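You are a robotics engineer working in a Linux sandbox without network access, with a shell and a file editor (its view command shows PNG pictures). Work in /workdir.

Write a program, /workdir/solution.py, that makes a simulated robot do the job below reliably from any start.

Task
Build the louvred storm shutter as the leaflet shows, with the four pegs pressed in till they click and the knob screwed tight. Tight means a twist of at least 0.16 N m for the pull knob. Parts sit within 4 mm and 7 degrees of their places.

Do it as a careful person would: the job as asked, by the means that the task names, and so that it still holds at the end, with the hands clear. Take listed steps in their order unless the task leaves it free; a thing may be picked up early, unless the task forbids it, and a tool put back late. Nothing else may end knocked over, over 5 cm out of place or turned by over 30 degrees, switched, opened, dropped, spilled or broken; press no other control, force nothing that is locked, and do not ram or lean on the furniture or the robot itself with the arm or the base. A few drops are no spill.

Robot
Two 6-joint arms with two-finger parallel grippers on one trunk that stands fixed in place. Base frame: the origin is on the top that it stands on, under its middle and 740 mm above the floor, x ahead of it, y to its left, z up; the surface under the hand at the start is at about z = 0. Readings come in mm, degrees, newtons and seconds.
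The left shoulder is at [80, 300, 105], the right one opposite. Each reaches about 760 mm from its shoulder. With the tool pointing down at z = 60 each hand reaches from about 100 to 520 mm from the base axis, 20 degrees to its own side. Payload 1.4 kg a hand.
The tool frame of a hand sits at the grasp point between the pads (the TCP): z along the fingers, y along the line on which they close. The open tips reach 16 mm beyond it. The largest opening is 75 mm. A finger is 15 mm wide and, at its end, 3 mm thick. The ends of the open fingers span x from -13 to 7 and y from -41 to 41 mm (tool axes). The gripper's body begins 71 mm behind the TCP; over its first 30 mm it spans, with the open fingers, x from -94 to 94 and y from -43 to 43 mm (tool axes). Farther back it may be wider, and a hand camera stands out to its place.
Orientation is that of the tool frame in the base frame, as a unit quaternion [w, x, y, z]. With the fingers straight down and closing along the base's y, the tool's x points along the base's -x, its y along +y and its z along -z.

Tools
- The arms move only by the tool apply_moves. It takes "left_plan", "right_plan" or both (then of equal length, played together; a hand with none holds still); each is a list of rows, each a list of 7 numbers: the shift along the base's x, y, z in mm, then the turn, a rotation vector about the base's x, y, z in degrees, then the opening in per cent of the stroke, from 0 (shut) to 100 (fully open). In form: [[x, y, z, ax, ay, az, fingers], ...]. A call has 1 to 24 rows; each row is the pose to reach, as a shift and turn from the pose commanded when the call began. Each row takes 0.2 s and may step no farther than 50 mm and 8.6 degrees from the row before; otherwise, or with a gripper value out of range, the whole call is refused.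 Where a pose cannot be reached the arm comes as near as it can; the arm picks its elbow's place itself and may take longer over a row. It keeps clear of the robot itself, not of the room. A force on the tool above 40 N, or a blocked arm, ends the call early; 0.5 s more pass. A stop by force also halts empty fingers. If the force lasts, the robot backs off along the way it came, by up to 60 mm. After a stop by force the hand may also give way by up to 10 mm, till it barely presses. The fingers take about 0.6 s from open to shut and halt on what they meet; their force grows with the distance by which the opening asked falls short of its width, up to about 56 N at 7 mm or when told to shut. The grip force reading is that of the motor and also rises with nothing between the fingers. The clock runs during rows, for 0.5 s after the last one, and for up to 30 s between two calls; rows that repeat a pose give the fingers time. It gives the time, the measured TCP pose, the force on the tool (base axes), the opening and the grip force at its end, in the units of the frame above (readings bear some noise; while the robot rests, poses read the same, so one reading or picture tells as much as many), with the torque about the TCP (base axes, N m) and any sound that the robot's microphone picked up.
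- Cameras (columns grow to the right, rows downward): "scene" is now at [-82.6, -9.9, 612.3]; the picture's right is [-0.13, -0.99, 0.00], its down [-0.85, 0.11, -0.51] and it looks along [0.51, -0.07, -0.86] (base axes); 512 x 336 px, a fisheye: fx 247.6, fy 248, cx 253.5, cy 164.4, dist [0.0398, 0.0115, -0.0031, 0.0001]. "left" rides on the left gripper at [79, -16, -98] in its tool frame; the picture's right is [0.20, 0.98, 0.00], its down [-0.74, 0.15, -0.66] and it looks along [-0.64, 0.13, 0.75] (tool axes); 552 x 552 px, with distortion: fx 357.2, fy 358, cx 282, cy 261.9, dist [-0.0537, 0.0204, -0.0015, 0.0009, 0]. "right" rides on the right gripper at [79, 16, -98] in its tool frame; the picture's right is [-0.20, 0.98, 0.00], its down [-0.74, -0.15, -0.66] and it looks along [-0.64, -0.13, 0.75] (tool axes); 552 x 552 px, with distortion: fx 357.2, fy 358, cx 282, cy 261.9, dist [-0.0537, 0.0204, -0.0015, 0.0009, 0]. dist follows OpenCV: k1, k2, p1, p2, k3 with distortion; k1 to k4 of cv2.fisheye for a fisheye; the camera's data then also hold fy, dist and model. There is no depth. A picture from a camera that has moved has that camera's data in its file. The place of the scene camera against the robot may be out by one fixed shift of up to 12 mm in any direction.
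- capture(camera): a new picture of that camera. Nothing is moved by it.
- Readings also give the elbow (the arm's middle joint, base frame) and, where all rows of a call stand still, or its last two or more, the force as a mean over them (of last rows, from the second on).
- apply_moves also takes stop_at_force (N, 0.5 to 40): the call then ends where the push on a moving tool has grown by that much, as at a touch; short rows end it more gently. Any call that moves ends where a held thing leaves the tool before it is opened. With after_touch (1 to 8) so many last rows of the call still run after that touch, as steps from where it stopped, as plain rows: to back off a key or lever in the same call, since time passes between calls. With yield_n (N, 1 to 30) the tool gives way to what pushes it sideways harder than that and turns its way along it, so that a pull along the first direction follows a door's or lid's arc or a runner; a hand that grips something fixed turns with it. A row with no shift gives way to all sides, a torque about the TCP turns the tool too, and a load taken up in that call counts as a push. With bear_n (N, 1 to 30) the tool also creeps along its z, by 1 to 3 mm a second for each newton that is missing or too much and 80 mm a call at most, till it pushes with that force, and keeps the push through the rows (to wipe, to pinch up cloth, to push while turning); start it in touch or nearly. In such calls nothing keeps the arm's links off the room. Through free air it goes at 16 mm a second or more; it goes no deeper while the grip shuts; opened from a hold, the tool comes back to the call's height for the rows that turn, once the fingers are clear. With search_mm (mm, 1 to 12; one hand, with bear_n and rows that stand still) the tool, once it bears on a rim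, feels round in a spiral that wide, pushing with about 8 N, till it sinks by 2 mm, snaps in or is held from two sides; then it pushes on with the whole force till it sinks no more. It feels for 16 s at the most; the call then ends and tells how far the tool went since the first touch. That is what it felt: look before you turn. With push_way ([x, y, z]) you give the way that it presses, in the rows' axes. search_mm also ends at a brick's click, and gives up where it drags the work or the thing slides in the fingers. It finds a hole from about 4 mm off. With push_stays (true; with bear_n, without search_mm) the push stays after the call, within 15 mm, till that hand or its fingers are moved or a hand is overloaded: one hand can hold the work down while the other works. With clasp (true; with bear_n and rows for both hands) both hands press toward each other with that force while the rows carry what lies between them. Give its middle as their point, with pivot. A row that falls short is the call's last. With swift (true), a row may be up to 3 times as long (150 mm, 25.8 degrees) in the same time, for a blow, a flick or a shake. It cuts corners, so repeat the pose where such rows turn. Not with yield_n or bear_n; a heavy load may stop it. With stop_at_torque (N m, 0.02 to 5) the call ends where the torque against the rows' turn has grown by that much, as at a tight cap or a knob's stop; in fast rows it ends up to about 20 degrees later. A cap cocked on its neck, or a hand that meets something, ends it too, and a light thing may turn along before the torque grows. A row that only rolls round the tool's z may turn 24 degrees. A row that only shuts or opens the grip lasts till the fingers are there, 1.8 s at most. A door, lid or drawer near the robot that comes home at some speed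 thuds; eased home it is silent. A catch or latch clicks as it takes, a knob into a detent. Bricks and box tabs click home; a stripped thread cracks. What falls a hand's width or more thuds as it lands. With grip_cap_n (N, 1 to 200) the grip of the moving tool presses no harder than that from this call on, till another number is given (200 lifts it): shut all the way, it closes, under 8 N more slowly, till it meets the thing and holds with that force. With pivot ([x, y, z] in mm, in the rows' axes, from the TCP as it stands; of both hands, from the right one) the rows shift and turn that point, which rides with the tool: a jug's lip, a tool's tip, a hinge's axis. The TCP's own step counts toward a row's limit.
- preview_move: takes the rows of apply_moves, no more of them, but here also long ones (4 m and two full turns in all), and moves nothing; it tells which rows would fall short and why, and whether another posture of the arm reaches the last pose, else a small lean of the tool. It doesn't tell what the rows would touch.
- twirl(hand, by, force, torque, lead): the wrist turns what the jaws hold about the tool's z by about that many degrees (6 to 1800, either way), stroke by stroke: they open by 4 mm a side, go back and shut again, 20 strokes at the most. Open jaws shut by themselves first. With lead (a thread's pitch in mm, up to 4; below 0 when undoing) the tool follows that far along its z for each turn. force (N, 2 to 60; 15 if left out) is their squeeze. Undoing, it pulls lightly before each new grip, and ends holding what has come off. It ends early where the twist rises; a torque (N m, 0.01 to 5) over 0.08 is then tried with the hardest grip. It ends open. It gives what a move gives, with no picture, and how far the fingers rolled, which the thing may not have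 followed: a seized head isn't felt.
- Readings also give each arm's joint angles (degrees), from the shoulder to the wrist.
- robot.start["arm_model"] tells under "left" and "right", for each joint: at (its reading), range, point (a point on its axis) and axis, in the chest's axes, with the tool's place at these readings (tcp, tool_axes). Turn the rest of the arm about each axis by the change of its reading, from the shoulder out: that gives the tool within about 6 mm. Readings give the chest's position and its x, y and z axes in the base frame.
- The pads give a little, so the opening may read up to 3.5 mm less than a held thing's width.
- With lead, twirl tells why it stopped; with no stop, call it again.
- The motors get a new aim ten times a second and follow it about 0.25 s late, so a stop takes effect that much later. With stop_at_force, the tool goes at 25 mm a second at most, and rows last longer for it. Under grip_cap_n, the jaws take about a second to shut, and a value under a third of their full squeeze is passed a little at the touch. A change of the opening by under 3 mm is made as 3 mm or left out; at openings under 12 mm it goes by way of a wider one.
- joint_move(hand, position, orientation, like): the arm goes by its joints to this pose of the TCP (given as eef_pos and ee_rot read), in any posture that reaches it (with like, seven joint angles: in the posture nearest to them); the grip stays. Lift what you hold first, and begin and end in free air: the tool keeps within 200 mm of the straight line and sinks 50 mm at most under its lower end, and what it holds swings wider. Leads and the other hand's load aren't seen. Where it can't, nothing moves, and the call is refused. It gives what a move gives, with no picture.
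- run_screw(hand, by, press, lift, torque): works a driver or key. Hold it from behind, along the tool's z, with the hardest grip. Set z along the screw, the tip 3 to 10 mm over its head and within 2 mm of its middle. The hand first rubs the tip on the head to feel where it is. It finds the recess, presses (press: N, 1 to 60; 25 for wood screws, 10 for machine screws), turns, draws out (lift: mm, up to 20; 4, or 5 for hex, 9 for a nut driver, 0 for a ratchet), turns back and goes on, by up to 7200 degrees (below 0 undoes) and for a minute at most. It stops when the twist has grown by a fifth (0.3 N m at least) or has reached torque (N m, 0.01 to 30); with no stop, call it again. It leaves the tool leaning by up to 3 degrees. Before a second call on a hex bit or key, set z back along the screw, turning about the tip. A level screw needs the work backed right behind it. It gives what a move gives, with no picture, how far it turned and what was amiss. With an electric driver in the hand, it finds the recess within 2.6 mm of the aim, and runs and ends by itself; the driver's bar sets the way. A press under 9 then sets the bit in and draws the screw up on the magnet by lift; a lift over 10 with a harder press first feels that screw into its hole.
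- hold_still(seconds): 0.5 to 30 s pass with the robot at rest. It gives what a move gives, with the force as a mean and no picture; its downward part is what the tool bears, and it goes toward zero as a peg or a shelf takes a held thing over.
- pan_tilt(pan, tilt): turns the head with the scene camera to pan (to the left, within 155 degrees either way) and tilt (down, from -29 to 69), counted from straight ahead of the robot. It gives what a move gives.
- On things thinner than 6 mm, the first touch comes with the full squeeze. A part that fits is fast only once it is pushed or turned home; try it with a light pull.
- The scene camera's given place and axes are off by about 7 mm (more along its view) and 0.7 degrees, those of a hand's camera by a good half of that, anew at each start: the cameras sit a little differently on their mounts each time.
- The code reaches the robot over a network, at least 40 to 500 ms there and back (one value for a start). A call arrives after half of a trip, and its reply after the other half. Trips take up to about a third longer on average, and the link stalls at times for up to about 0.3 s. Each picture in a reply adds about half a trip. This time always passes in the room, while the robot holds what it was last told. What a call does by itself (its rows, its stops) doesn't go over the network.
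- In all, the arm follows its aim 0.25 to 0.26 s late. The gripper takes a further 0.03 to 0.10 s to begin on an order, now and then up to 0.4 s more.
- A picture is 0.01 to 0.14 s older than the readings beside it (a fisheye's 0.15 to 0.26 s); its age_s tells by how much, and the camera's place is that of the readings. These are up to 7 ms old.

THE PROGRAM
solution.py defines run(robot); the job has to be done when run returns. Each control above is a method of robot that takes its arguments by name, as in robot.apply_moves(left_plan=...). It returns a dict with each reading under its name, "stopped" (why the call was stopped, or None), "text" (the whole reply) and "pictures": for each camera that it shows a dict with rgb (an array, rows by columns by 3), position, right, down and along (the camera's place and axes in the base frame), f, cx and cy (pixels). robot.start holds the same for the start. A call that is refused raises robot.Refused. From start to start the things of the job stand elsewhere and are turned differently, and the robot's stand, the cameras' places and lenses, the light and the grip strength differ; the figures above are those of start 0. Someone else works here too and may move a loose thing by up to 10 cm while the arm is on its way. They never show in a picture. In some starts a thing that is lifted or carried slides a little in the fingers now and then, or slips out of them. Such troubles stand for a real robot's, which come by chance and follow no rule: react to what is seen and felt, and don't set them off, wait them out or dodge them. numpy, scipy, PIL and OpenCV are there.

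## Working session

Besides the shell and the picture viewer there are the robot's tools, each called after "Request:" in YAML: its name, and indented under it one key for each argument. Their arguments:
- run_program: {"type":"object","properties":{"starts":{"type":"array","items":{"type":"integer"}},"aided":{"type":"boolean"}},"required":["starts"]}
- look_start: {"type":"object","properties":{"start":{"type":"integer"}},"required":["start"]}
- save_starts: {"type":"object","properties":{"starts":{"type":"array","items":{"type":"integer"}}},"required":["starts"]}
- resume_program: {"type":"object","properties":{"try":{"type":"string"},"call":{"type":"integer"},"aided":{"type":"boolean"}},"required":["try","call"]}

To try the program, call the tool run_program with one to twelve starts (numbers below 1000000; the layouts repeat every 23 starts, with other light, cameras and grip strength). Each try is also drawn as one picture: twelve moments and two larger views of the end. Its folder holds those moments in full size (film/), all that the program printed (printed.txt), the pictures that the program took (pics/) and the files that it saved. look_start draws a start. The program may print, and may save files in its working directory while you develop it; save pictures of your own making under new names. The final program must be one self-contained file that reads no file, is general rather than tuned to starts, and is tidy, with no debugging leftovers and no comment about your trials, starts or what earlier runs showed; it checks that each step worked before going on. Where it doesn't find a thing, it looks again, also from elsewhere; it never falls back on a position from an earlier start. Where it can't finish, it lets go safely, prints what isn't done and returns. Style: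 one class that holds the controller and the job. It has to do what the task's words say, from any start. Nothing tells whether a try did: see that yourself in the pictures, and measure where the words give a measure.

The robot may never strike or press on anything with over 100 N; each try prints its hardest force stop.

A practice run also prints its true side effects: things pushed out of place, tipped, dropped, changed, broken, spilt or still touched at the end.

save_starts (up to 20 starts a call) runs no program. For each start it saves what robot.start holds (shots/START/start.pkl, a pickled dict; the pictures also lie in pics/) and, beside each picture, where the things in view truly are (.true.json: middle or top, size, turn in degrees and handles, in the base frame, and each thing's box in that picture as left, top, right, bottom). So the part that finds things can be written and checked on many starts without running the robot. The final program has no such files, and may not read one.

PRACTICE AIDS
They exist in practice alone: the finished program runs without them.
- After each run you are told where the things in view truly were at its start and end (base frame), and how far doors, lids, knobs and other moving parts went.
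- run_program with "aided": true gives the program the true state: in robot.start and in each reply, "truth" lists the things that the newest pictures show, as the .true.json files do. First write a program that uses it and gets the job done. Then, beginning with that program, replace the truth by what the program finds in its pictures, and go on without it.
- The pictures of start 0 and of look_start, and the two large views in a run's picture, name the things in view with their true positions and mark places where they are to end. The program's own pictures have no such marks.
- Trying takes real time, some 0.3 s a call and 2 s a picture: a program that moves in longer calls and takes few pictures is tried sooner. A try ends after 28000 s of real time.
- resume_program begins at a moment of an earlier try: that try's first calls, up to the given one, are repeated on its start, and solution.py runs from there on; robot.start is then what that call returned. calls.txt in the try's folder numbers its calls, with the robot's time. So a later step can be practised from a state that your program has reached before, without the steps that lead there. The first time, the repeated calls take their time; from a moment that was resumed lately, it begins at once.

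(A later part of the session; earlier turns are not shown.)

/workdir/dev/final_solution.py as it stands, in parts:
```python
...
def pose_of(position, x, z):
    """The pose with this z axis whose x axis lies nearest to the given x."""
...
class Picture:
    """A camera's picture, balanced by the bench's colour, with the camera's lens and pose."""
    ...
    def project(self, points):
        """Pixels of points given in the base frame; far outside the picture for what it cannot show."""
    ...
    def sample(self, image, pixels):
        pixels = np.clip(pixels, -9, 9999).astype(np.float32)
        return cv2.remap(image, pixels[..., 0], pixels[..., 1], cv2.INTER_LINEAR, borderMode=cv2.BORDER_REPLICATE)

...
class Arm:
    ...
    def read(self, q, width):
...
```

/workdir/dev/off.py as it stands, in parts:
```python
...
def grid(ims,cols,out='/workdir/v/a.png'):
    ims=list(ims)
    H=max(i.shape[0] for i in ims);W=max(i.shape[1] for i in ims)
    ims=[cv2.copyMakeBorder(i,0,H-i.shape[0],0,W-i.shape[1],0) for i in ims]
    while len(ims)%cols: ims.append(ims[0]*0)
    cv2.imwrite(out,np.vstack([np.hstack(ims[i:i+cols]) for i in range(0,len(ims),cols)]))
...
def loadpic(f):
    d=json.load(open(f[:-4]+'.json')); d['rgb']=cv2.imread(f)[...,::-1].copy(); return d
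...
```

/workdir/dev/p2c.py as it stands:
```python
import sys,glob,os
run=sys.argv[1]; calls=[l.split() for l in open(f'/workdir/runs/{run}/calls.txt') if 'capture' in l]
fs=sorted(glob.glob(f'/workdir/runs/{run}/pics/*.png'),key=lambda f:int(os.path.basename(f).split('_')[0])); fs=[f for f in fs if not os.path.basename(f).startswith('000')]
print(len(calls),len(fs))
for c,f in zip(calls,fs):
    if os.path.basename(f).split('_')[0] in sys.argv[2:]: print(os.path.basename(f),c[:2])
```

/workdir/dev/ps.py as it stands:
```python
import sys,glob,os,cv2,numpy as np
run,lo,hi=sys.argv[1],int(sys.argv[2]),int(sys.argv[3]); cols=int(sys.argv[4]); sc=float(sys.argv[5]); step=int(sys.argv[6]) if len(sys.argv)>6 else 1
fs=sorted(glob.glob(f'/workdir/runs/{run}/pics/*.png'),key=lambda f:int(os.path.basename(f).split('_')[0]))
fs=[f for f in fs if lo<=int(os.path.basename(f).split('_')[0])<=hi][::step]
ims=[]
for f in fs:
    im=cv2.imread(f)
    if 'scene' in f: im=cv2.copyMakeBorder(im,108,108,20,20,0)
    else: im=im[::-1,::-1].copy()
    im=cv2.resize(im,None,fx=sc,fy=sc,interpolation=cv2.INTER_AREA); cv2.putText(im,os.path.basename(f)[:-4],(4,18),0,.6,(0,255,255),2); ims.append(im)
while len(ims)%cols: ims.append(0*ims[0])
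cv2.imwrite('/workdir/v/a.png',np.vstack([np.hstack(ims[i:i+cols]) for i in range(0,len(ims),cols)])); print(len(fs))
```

View /workdir/v/a.png

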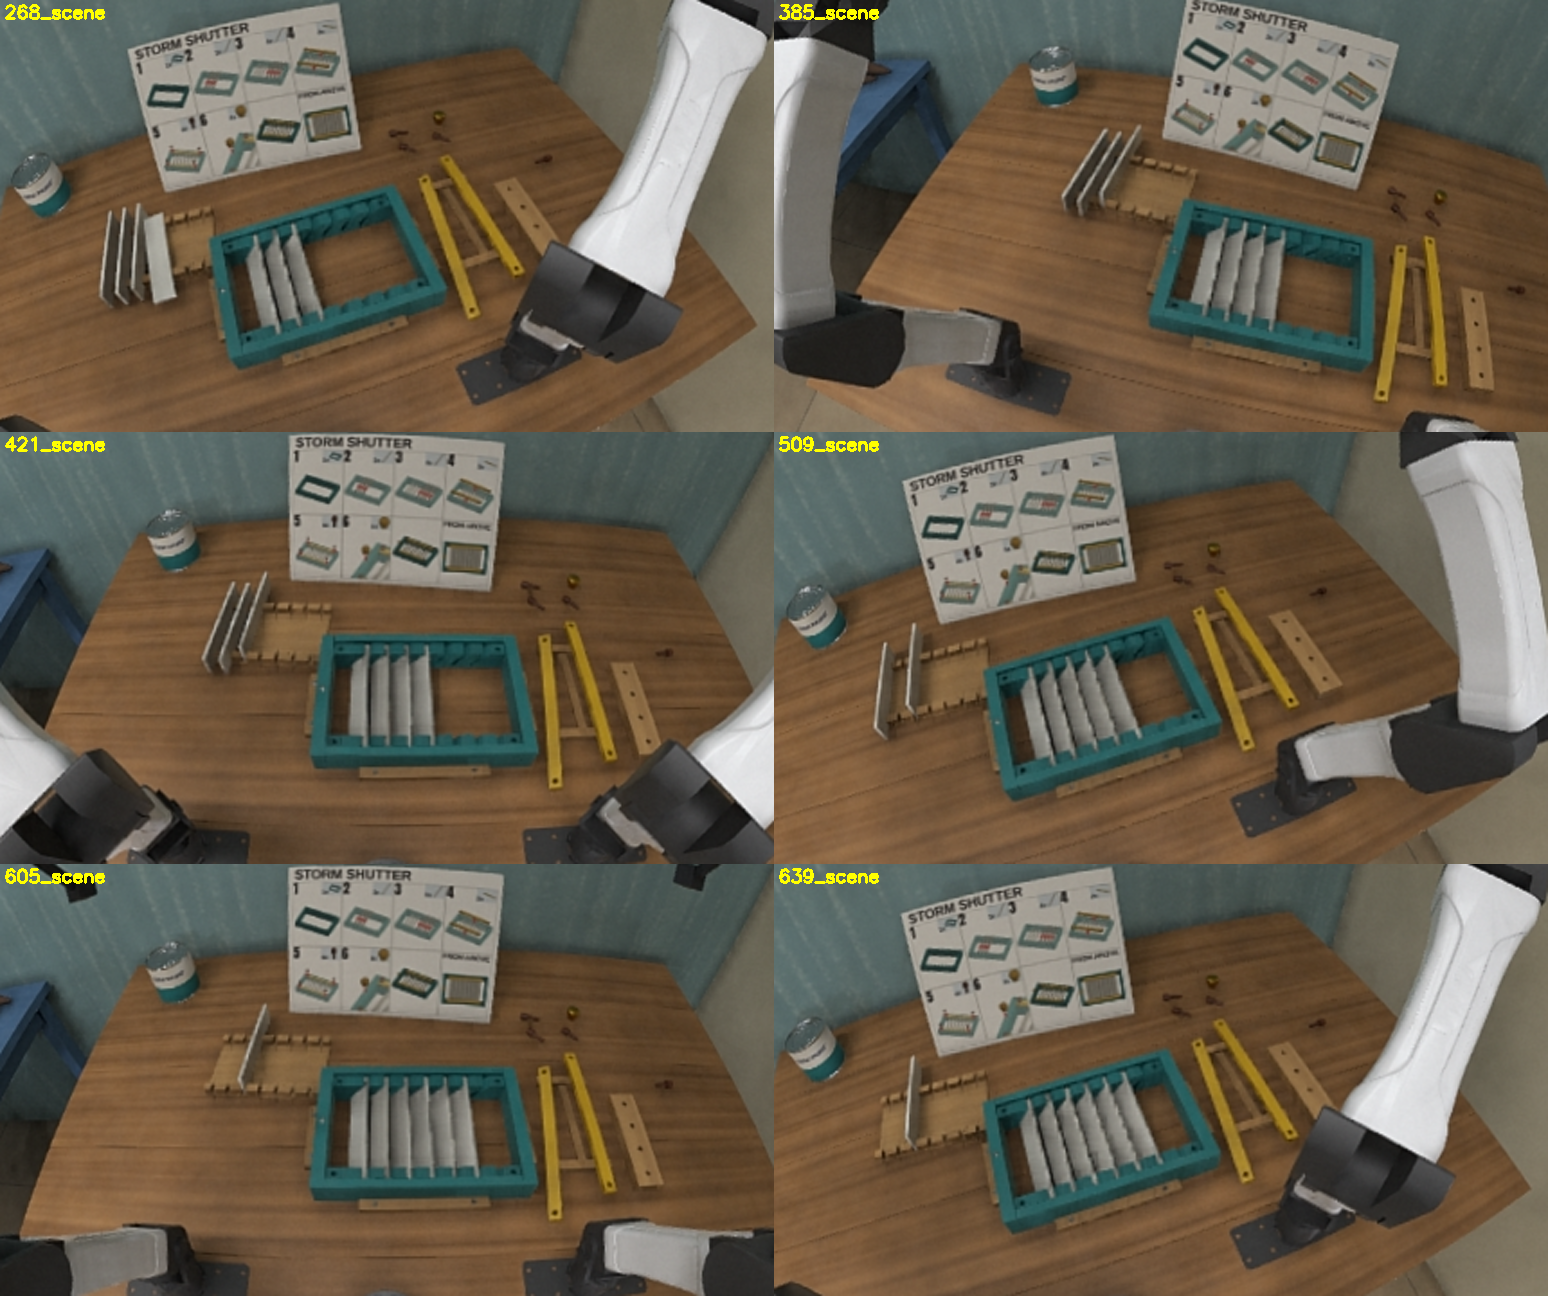

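```bash
cd /workdir/dev; python ps.py 064_start183 255 520 8 0.36; cat x24.py x31.py xa.py; cat t164.py; cat off.py
```

```text
53
class Dev(Dev):
    def build(s):
        for arm in s.arms: s.reset_aim(arm)
        for arm in s.arms: s.grip(arm, 75)
        picture = s.overview(); s.find_room(picture); s.scene_error = s.find_frame(picture); s.lay_out_seats()
        s.slots = [np.eye(4)]
        s.things += [Thing(HOLDER, shift(HOLD[:2] + [0]) @ turn(Z * (HOLD[2] + 90)))]
        s.frame.shape = Kind('frame', 1, 'teal', [box([-115, 115], [-170, 170], [0, RAIL_TOP])], step=3.0)
        for arm in s.arms: s.persist(s.calibrate, arm)
        s.frame.shape = FRAME
        for seat in s.seats[:DONE]:
            seat.part = Thing(seat.kind, seat.home); seat.part.sure = seat.part.real = seat.done = True; s.things.append(seat.part)
        s.survey()
        for seat in s.seats:
            if not seat.done: s.persist(s.fill, seat, tries=10); break
class Dev(Dev):
    def build(s):
        for arm in s.arms: s.reset_aim(arm)
        picture = s.overview(); s.find_room(picture); s.scene_error = s.find_frame(picture); s.lay_out_seats()
        rack = shift([360 + 4, 105 + 13, 0]) @ turn(Z * 7)
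        s.slots = [rack @ slot for slot in RACK_SLOTS]
        s.things += [Thing(HOLDER, rack)] + [Thing(SLAT, slot) for slot in s.slots[4:]]
        for arm in s.arms: s.persist(s.calibrate, arm)
        for seat in s.seats[:3]:
            seat.part = Thing(seat.kind, seat.home); seat.part.sure = seat.part.real = seat.done = True; s.things.append(seat.part)
        s.survey(); s.look_at(s.seats[3].home[:3, 3], 280)
        for seat in s.seats[3:5]: s.persist(s.fill, seat, tries=10)
DONE=12; HOLD=[198,75,-129]
exec(open('off.py').read())
b=ckload('060_start164','slat4',0); arm=b.arms[1]
st=pickle.load(open('/workdir/runs/060_start164/store.pkl','rb')); e=[e for e in st if e['hand']=='right'][-1]
def campose(d): return pose_of(d['position'],d['right'],d['along'])
M=inverse(forward('right',e['q']))@campose(e['data'])
def pic(n,w):
    d=loadpic(f'/workdir/runs/059_start164/pics/{n:03d}_right.png'); arm.read(joints_for('right',campose(d)@inverse(M)),w)
    p=Picture(d,arm.pose()@arm.mount,b.balances['right']); p.fits=[]; return p
ims=[]
om=b.measure
def measure(a,p,t,doubt,*aa,**k):
    g=t.pose.copy(); f=om(a,p,t,doubt,*aa,**k)
    print('  ',t.shape.name,'NO' if not f else f'n{f.count} {f.share:.2f}/{f.ends:.2f} amiss {f.amiss}',gap(g,t.pose).round(1),t.pose[:3,3]); 
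    if f: p.fits.append(f)
    return f
b.measure=measure
def show(p,n):
    im=np.clip(p.rgb[..., ::-1]*1.2,0,255).astype(np.uint8).copy()
    for f in p.fits:
        for x,g in zip(f.marks[0],f.marks[2]): cv2.circle(im,tuple(np.round(np.clip(x,-999,999)*8).astype(int).tolist()),10,(0,255,0) if g else (0,0,255),-1,cv2.LINE_AA,3)
    im=im[::-1,::-1].copy(); cv2.putText(im,str(n),(5,24),0,.9,(0,255,255),2); ims.append(cv2.resize(im,None,fx=.8,fy=.8,interpolation=cv2.INTER_AREA))
part=min(b.loose(SLAT),key=lambda s:s.pose[1,3]); print(part.pose[:3,3])
for n,mm in ((187,3),(189,1)):
    p=pic(n,24); print(n,arm.pose()[:3,3],arm.pose()[:3,2]); b.measure(arm,p,part,part.doubt(mm)); show(p,n)
p=pic(197,5); print(197,arm.pose()[:3,3],arm.pose()[:3,2])
T=shift(-60*steepest(arm.pose()))@arm.pose()
arm.load=part; arm.hold=inverse(T)@part.pose; arm.hold=max(arm.hold@SLAT.turns,key=lambda H:np.trace(H[:3,:3]@SLAT.grasps[4].pose[:3,:3])); arm.hold[1,3]=0; arm.carry()
print('tool in slat',inverse(arm.hold)[:3,3]); b.see_load(arm,p); show(p,197)
for n in (202,208,210,212,218):
    p=pic(n,5); print(n,arm.pose()[:3,3],arm.pose()[:3,2]); b.see_load(arm,p); b.see_frame(arm,p); print('   tool in slat',inverse(arm.hold)[:3,3],'to home',part.pose[:3,3]-b.seats[3].home[:3,3]); show(p,n)
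grid(ims,4)
# offline harness: loads the dev parts
import pickle,glob,json,os,sys,time
for f in ('p1_geom','p2_vision','p3_things','p4_arm'): pass
exec(''.join(open(f'/workdir/dev/{f}.py').read() for f in ('p1_geom','p2_vision','p3_things','p4_arm','p5_motion','p6_seeing','p7_job','p8_build')))
np.set_printoptions(precision=2,suppress=True,linewidth=170)
class FakeRobot:
    Refused=KeyError
    def __init__(s,q): s.start={h+'_joint angles':np.insert(q,2,0) for h in HANDS}; s.start.update({h+'_width':75. for h in HANDS}); s.start['text']=''
def grid(ims,cols,out='/workdir/v/a.png'):
    ims=list(ims)
    H=max(i.shape[0] for i in ims);W=max(i.shape[1] for i in ims)
    ims=[cv2.copyMakeBorder(i,0,H-i.shape[0],0,W-i.shape[1],0) for i in ims]
    while len(ims)%cols: ims.append(ims[0]*0)
    cv2.imwrite(out,np.vstack([np.hstack(ims[i:i+cols]) for i in range(0,len(ims),cols)]))
def mapimage(b,pics,k=.6):
    best=np.ones(MAP.shape[:2]); im=np.zeros(MAP.shape,np.float32)
    for p in pics:
        px=p.project(MAP+12*Z); off=np.abs(2*px/(p.size-1)-1).max(-1); u=off<best; best[u]=off[u]; im[u]=p.sample(p.rgb,px)[u]
    im=np.clip(im[...,::-1]*1.3,0,255).astype(np.uint8)
    for t in b.things:
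        if t.shape in (TRUNK,FRAME): continue
        for so in t.shape.solids[:1 if t.shape is LEAFLET else 9]:
            P=(apply(t.pose,so)[:,1::-1]-MAP[0,0,1::-1])/CELL
            cv2.polylines(im,[cv2.convexHull((P*8).astype(np.int32))],True,(0,255,0) if t.shape is not PEG else (255,255,0),1,cv2.LINE_AA,3)
    c=int((b.frame.pose[1,3]+1100)/2); im=im[:,max(c-390,0):c+300]
    return cv2.resize(im[::-1,::-1],None,fx=k,fy=k,interpolation=cv2.INTER_AREA)

SH={k.name:k for k in (FRAME,SLAT,STRIP,PEG,KNOB,RACK,BLOCK,REST)}; SH.update(leaflet=LEAFLET,trunk=TRUNK,wall=WALL,holder=HOLDER,battens=BATTENS,stud=STUD)
def layout(n):
    b=ShutterBuilder(FakeRobot(RAISED)); L=pickle.load(open(f'/workdir/dev/lay{n}.pkl','rb')); b.bench=L[-1][1]
    b.things=[Thing(SH[k],T@turn(X*-30*(k=='leaflet'))) for k,T in L[:-1]]; b.frame=b.all_of(FRAME)[0]; b.lay_out_seats()
    for a in b.arms: a.errors*=0
    if b.all_of(RACK): b.unpack(b.all_of(RACK)[0])
    return b
def chain_text(b,chain):
    o=[]
    for c in chain[1:-1]:
        if isinstance(c,Place): o.append('@')
        else:
            gs=chain[0].kind.grasps; o.append(c[0].hand[0].upper()+str(gs.index(c[1]) if c[1] in gs else 'h'))
    return '>'.join(o)
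import zlib
_src=open('/workdir/dev/dbg.py').read(); exec(_src[_src.index('def statics'):_src.index('CK = None')])
def ckload(run,name,index=0):
    d=sorted(glob.glob(f'/workdir/runs/*{run}*'),key=len)[0]
    f=sorted(glob.glob(f'{d}/ck_*_{name}.bin'),key=lambda f:int(f.split('ck_')[1].split('_')[0]))[index]
    b=ShutterBuilder(FakeRobot(RAISED)); b.__dict__.update(undump(open(f,'rb').read())); [x.__dict__.setdefault('trail', []) for x in b.arms]; [x.__dict__.setdefault('shaky', False) for x in b.things]; return b
def why(b,part,seat):
    kind=part.shape
    print('part',part.pose[:3,3],'x',part.pose[:3,0],'z',part.pose[:3,2],'sure',part.sure,'r',[round(length((part.pose[:3,3]-arm_base(h))[:2])) for h in HANDS])
    print('  near',[(getattr(t.shape,'name','?'),t.pose[:3,3].round().tolist(),round(heading(t.pose[:3,0]))) for t in b.things if t is not part and length(t.pose[:2,3]-part.pose[:2,3])<230])
    for nm,place in (('pick',Place(kind,part.pose)),('seat',seat)):
        for a in b.arms:
            room=b.room(a,[part]); o=[]
            for gi,g in enumerate(kind.grasps):
                if place is seat and not g.final: continue
                t=b.tools_at(place,g); e=b.ease(a,t).min() if len(t) else np.inf
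                if e<np.inf: o.append(f'{gi}:{e:.1f}/{b.best_tool(a,room,place,g)[0]:.1f}')
            print('  ',nm,a.hand,' '.join(o))
def stored(run,n):
    d=sorted(glob.glob(f'/workdir/runs/*{run}*'),key=len)[0]
    if d not in _ST: _ST[d]=pickle.load(open(d+'/store.pkl','rb'))
    e=next(e for e in _ST[d] if e['n']==n)
    if 'rgb' not in e['data']:
        for f in picfiles(os.path.basename(d),e['hand']):
            if np.allclose(json.load(open(f[:-4]+'.json'))['position'],e['data']['position'],atol=.011) and not os.path.basename(f).startswith('000'): e['data']['rgb']=loadpic(f)['rgb']
    return e,Picture(e['data'],e['pose'],e['balance'])
_ST={}

def _balks(self,arm,path,opening,alone=False):
    o=[]
    for q in path:
        balls=tool_balls(arm.hand,opening,forward(arm.hand,q)); o.append((self.guard.distances(balls[:,:3])-balls[:,3]).min()<-16)
    return np.array(o)
ShutterBuilder.balks=_balks
def heading(v): return math.degrees(math.atan2(v[1], v[0]))
def loadpic(f):
    d=json.load(open(f[:-4]+'.json')); d['rgb']=cv2.imread(f)[...,::-1].copy(); return d
def picfiles(run,cam=''):
    return sorted(glob.glob(f'/workdir/runs/{run}/pics/*{cam}.png'),key=lambda f:int(os.path.basename(f).split('_')[0]))
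```

View /workdir/v/a.png

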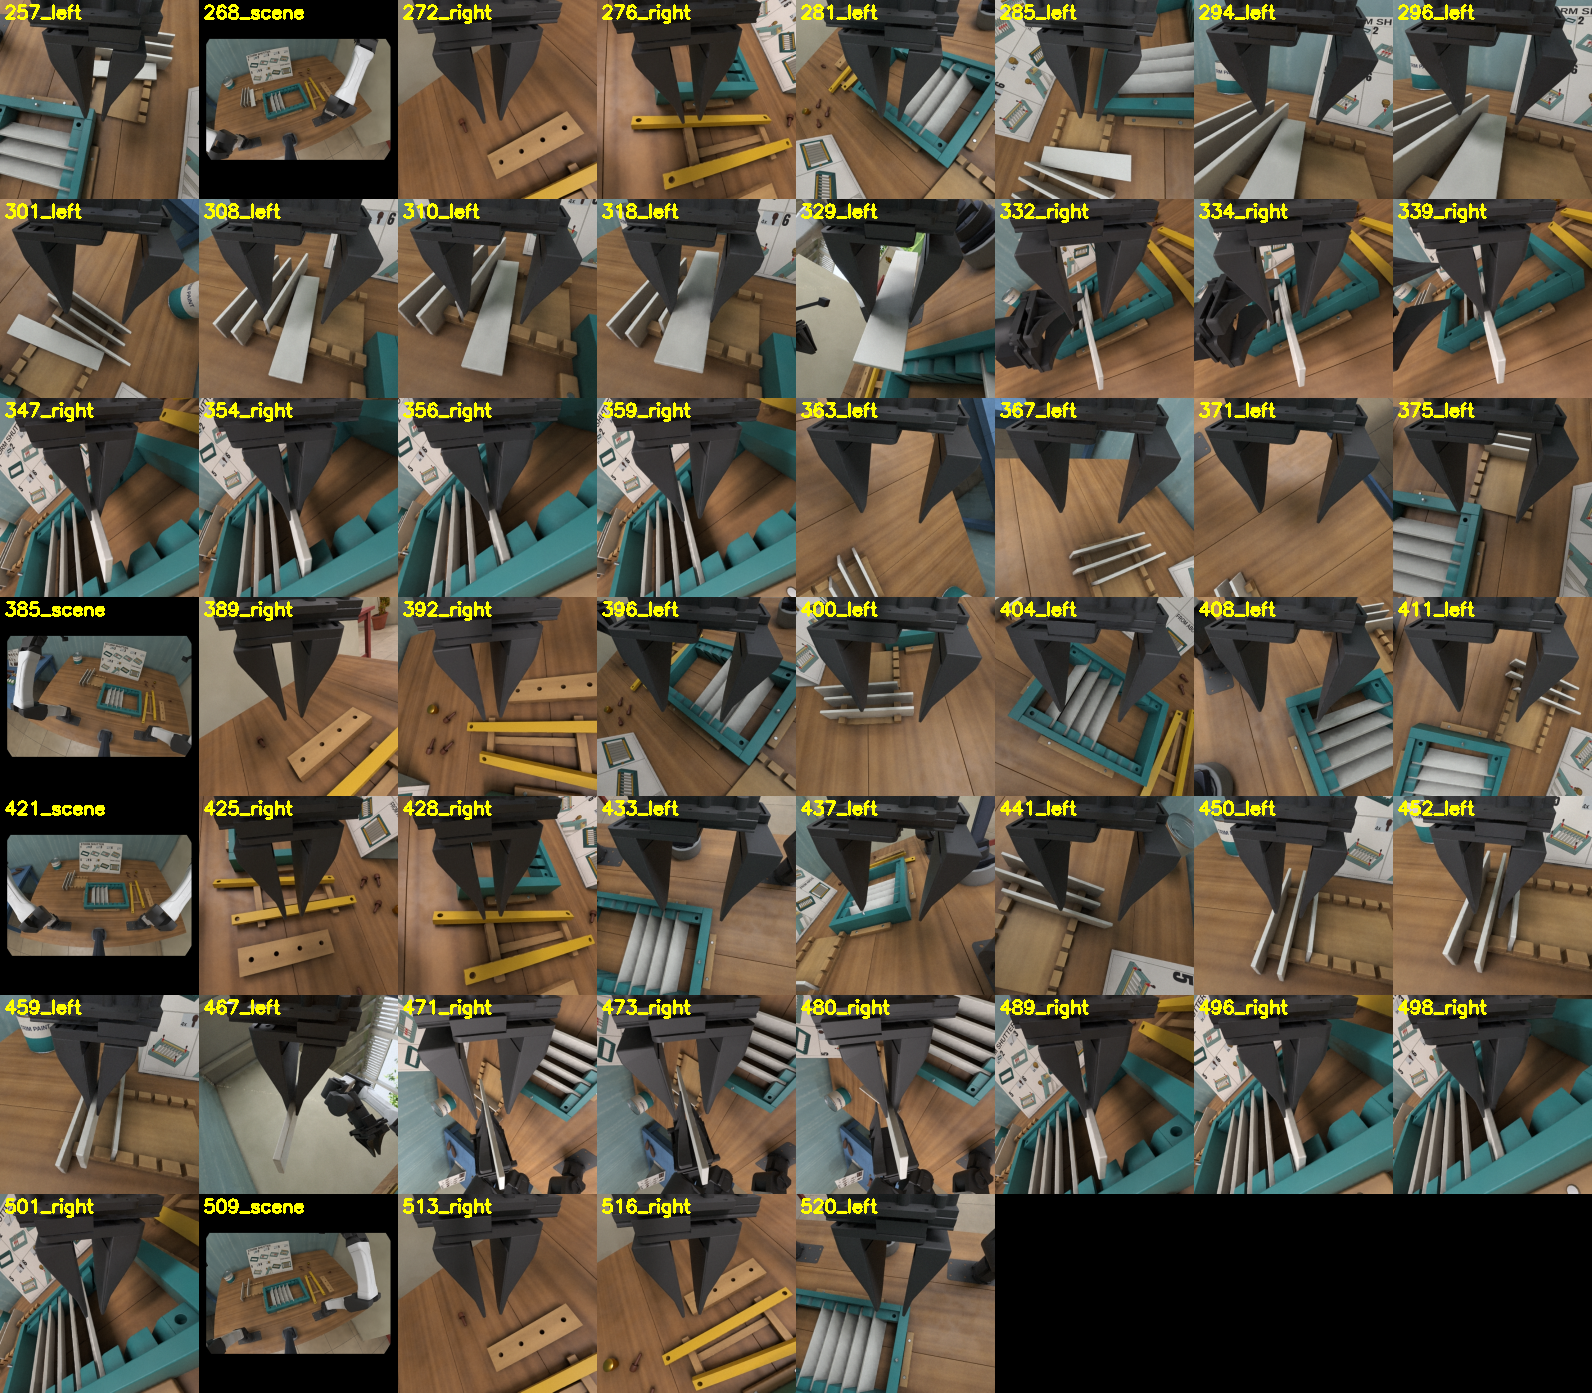

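```bash
cd /workdir/dev; cat p3_things.py | sed -n 60,151p; python ps.py 064_start183 0 260 8 0.36
```

```text
def pinches(spot, down, along, depth, width, pitches, best=0, cost=0.0, final=False):
    """Grasps that reach depth beyond spot, the camera towards along and raised by each pitch.

    Only a final grasp serves to put the part in its seat; the others serve to turn it or pass it on.
    """
    grasps = []
    for pitch in pitches:
        c, s = math.cos(math.radians(pitch)), math.sin(math.radians(pitch))
        T = pose_of(spot, along * c - down * s, down * c + along * s) @ shift(-PAD)
        T = shift(down * (depth - ((apply(T, TIP_CORNERS) - spot) @ down).max())) @ T
        grasps.append(Grasp(T, width, cost + (pitch - best) ** 2 / 500, final))
    return grasps


class Kind(Shape):
    """A kind of thing to be found: how many there are, and the poses in which one can lie on the bench.

    A part also has the turns that leave it looking the same, and its grasps.
    """

    def __init__(self, name, count, colour, solids, rests=(np.eye(4),), turns=(np.eye(4),), grasps=(), **options):
        super().__init__(colour, solids, **options)
        self.name, self.count, self.turns, self.grasps = name, count, np.array(turns), grasps
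        self.rests = [shift(-Z * apply(T, self.corners)[:, 2].min()) @ T for T in rests]
        self.round = len(turns) > 4


FLIPS, ROLLS = [np.eye(4), turn(X * 180), turn(Y * 180), turn(Z * 180)], fan(Z, range(0, 360, 15))
FRAME = Kind("frame", 1, "teal", frame_solids(), step=4.0, holes=[(hole, 4.4, 1) for hole in PEG_HOLES])
SLAT = Kind("slat", 7, "white", [box([-98.5, 98.5], [-2.8, 2.8], [-20.6, 20.6])], fan(X, (90, 0)), FLIPS,
            pinches(np.array([43.5, 0, 20.5]), -Z, X, 16, 6, range(-50, 31, 10), -5, final=True)
            + pinches(np.array([18, 0, 20.5]), -Z, X, 16, 6, range(-20, 21, 10), cost=2.5, final=True)
            + pinches(np.array([-20, 0, 20.5]), -Z, X, 16, 6, range(-20, 21, 20), cost=2.5)
            + pinches(np.array([43.5, 3, 0]), -Y, X, 5, 41, range(-45, 31, 15))
            + pinches(np.array([0, 3, 0]), -Y, X, 5, 41, range(-30, 31, 20), cost=3)
            + pinches(np.array([-43.5, 3, 0]), -Y, X, 5, 41, range(-30, 31, 20), cost=3), enough=15)
STRIP = Kind("cover strip", 2, "yellow", [box([-147, 147], [-10, 10], [-6.1, 6.1])], fan(X, (0, 90)), FLIPS,
             pinches(np.array([85, 0, 6]), -Z, X, 5.5, 20, range(-30, 31, 10), final=True)
             + pinches(np.array([45, 0, 6]), -Z, X, 10, 20, range(-45, 31, 15))
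             + pinches(np.array([45, 10, 0]), -Y, X, 14, 12, range(-45, 31, 15))
             + pinches(np.array([132, 0, 6]), -Z, X, 10, 20, (-48, -35, -20, 0, 20), -20, cost=2)
             + pinches(np.array([132, 10, 0]), -Y, X, 14, 12, (-48, -35, -20, 0, 20), -20, cost=2)
             + [Grasp(turn(X * slant) @ grasp.pose, 21, 4, False) for slant in (-16, 16) for x in (45, 132)
                for grasp in pinches(np.array([x, 0, 6]), -Z, X, 7.5, 20, (-35, -15))],
             holes=[(np.array([x, 0, 6.1 * up]), 4.5, up) for x in (-136.2, 136.2) for up in (1, -1)])
PEG = Kind("peg", 4, "brown", [lathe([(8, -7.6), (8, 5), (5.5, 8)]), lathe([(2.6, -33), (4, -29.3), (4, -7)])],
           fan(Y, (-90, 180)), ROLLS,
           pinches(np.array([8, 0, -1]), -X, -Z, 15, 16, (30, 35), 35, final=True)
           + pinches(np.array([8, 0, -1]), -X, Z, 15, 16, (-40, -44, -48), -40, final=True)
           + pinches(np.array([8, 0, -1]), -X, -Z, 15, 16, (-48, *range(-40, 21, 10)))
           + pinches(np.array([8, 0, -1]), -X, Z, 15, 16, range(-30, 31, 10))
           + pinches(np.array([8, 0, -12.5]), -X, Y, 15, 41, (-48, *range(-40, 31, 10)), cost=1.5)
           + pinches(np.array([8, 0, -12.5]), -X, -Y, 15, 41, (-48, *range(-40, 31, 10)), cost=1.5)
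           + pinches(np.array([8, 0, -27]), -X, -Z, 15, 8, (-49,), cost=3)
           + pinches(np.array([8, 5, -12.5]), -X, Y, 12, 41, (-50.5,), cost=5)
           + pinches(np.array([8, -5, -12.5]), -X, -Y, 12, 41, (-50.5,), cost=5)
           + [Grasp(turn(X * slew) @ grasp.pose, 18, grasp.cost + 2.5, False) for slew in (-25, 25) for s in (1, -1)
              for grasp in pinches(np.array([8, 0, -1]), -X, s * Z, 15, 16, range(-30, 31, 10))],
           step=1.5, enough=12)
PEG_PRESSES = pinches(np.array([0, 0, 8]), -Z, X, 11, 16, range(-40, 11, 10))
KNOB = Kind("knob", 1, "yellow", [lathe([(14, -0.2), (14, 10), (8.6, 14)]), lathe([(9, -14), (9, 0.5)])],
            fan(Y, (0, -90, -70, 180)), ROLLS,
            pinches(np.array([0, 0, 5]), -Z, X, 7, 28, (0,), final=True)
            + pinches(np.array([0, 0, 5]), -Z, X, 10, 28, (-51, -48, *range(-45, 46, 10)), cost=0.3)
            + pinches(np.array([0, 0, 5]), Z, X, 7.5, 28, (-48, *range(-45, 41, 15)), cost=0.3),
            step=1.5, enough=15)
PARTS = SLAT, STRIP, PEG, KNOB
# For a part let go in its seat, in its own axes: how well its place is known, and how far off it may be (mm, degrees).
SEATED = {SLAT: (([0.7, 0.7, 2], [1, 1.5, 0.5]), [25, 4, 3.5, 12, 2.5, 3]),
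          STRIP: (([2, 2, 0.5], [0.5, 0.2, 0.5]), [3, 4, 2.5, 4, 4, 4]),
          PEG: (([2, 2, 3], 3), [6, 6, 16, 10, 10, 10]),
          KNOB: (([1, 1, 2], 2), [3, 3, 9, 8, 8, 8])}
RACK_SLOTS = [shift([0, 31 * n, 28.5]) for n in range(-3, 4)]
RACK = Kind("rack of slats", 1, "white", [apply(slot, SLAT.corners) for slot in RACK_SLOTS], step=4.0)
RACK.rests = [np.eye(4)]
BLOCK = Kind("peg block", 1, "pale", [box([-95, 95], [-25, 25], [0, 22])])
REST = Kind("rest", 1, "pale", [box([x - 8, x + 8], [-50, 50], [0, 14]) for x in (-90, 90)]
            + [box([-90, 90], [-8, 8], [0, 10])])
LEAFLET = Shape("white", [box([-215, 215], [-5, 120], [0, 312])], 1000.0)
HOLDER = Shape("pale", [box([-70, 70], [-111, 111], [0, 22])])
BATTENS = Shape("pale", [box([s * 115, s * 131], [-95, 95], [0, 20]) for s in (1, -1)]
                + [box([-65, 65], [s * 170, s * 186], [0, 20]) for s in (1, -1)], 100.0)
STUD = Shape("dark", [box([-4, 4], [155, 163], [RAIL_TOP, STUD_TOP])])
WALL = Shape("wood", [box([-900, 900], [-100, 0], [0, 900])], 1000.0)
TRUNK = Shape("dark", [box([-120, 25], [-44, 44], [0, 700])]
              + [box([5, 115], [y - 55, y + 55], [0, 88]) for y in (-300, 300)], 100.0)
GUARDED = Shape("dark", [box([-135, 55], [-73, 73], [0, 700])]
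                + [box([60 - x, 60 + x], [side - y, side + y], [-60, z]) for side in (-300, 300)
                   for x, y, z in ((80, 129, 60), (57, 57, 117))], 1000.0)

CELL = 2.0
MAP = np.stack(np.meshgrid(np.arange(-80, 780, CELL), np.arange(-1100, 1100, CELL), 0, indexing="ij"), -1)[:, :, 0]
52
```

View /workdir/v/a.png

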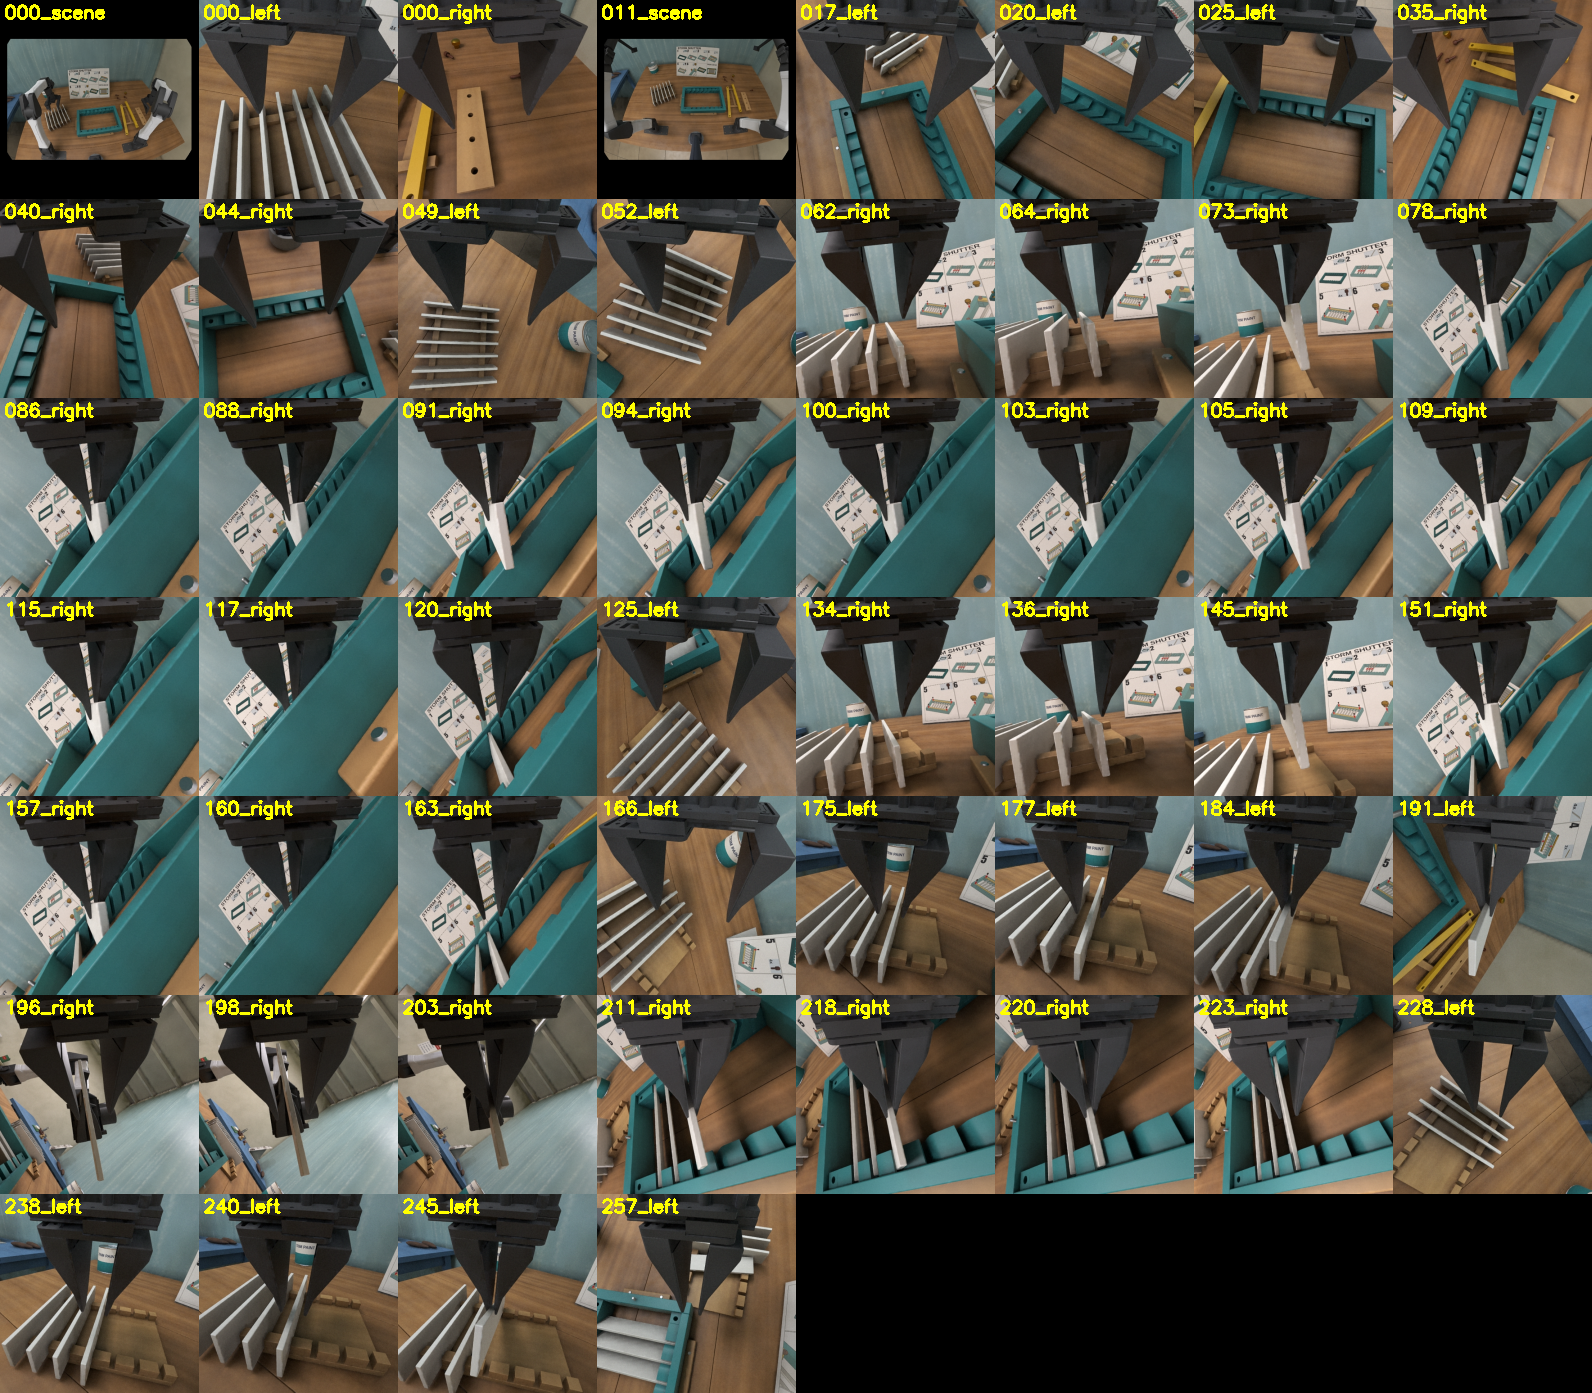

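```bash
cd /workdir/dev; python p2c.py 064_start183 228 238 240 245 257 268 294 296 301 308 310 318 363; sed -n 196,232p ../runs/064_start183/calls.txt | tr '\n' ';'; cat > t183.py <<'E'
exec(open('off.py').read())
ims=[]
for n in (11,268,385,605):
    d=loadpic(f'/workdir/runs/064_start183/pics/{n:03d}_scene.png')
    p=Picture(d,pose_of(d['position'],d['right'],d['along']))
    G=np.stack(np.meshgrid(np.arange(600,150,-1.),np.arange(550,-100,-1.),22.,indexing='ij'),-1)[:,:,0]
    im=np.clip(p.sample(p.rgb,p.project(G))[...,::-1]*1.3,0,255).astype(np.uint8).copy()
    for x in range(200,600,100): cv2.line(im,(0,600-x),(650,600-x),(0,255,255),1)
    for y in range(0,550,100): cv2.line(im,(550-y,0),(550-y,450),(0,255,255),1)
    cv2.putText(im,str(n),(5,24),0,.9,(0,255,255),2); ims.append(im)
grid(ims,2)
E
python t183.py
```

```text
284 284
228_left.png ['195', '333.7']
238_left.png ['205', '341.4']
240_left.png ['207', '342.9']
245_left.png ['212', '349.2']
257_left.png ['223', '370.9']
268_scene.png ['233', '418.8']
294_left.png ['257', '494.2']
296_left.png ['259', '496.0']
301_left.png ['264', '506.5']
308_left.png ['270', '512.8']
310_left.png ['272', '514.6']
318_left.png ['280', '524.0']
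363_left.png ['323', '590.9']
196 334.1 s preview_move;197 334.3 s preview_move;198 334.4 s preview_move;199 334.5 s preview_move;200 334.7 s preview_move;201 335.0 s preview_move;202 335.2 s preview_move;203 340.4 s apply_moves;204 341.3 s apply_moves;205 341.4 s capture;206 342.9 s apply_moves;207 342.9 s capture;208 344.6 s apply_moves;209 345.6 s apply_moves;210 347.0 s apply_moves;211 349.2 s apply_moves;212 349.2 s capture;213 354.1 s preview_move;214 354.4 s preview_move;215 359.0 s apply_moves;216 359.1 s preview_move;217 363.4 s apply_moves;218 364.8 s apply_moves;219 364.9 s preview_move;220 369.1 s apply_moves;221 369.9 s joint_move;222 370.8 s apply_moves;223 370.9 s capture;224 401.0 s preview_move;225 406.4 s apply_moves;226 410.0 s apply_moves;227 410.1 s preview_move;228 414.5 s apply_moves;229 415.2 s joint_move;230 416.4 s apply_moves;231 417.7 s pan_tilt;232 418.8 s hold_still;
```

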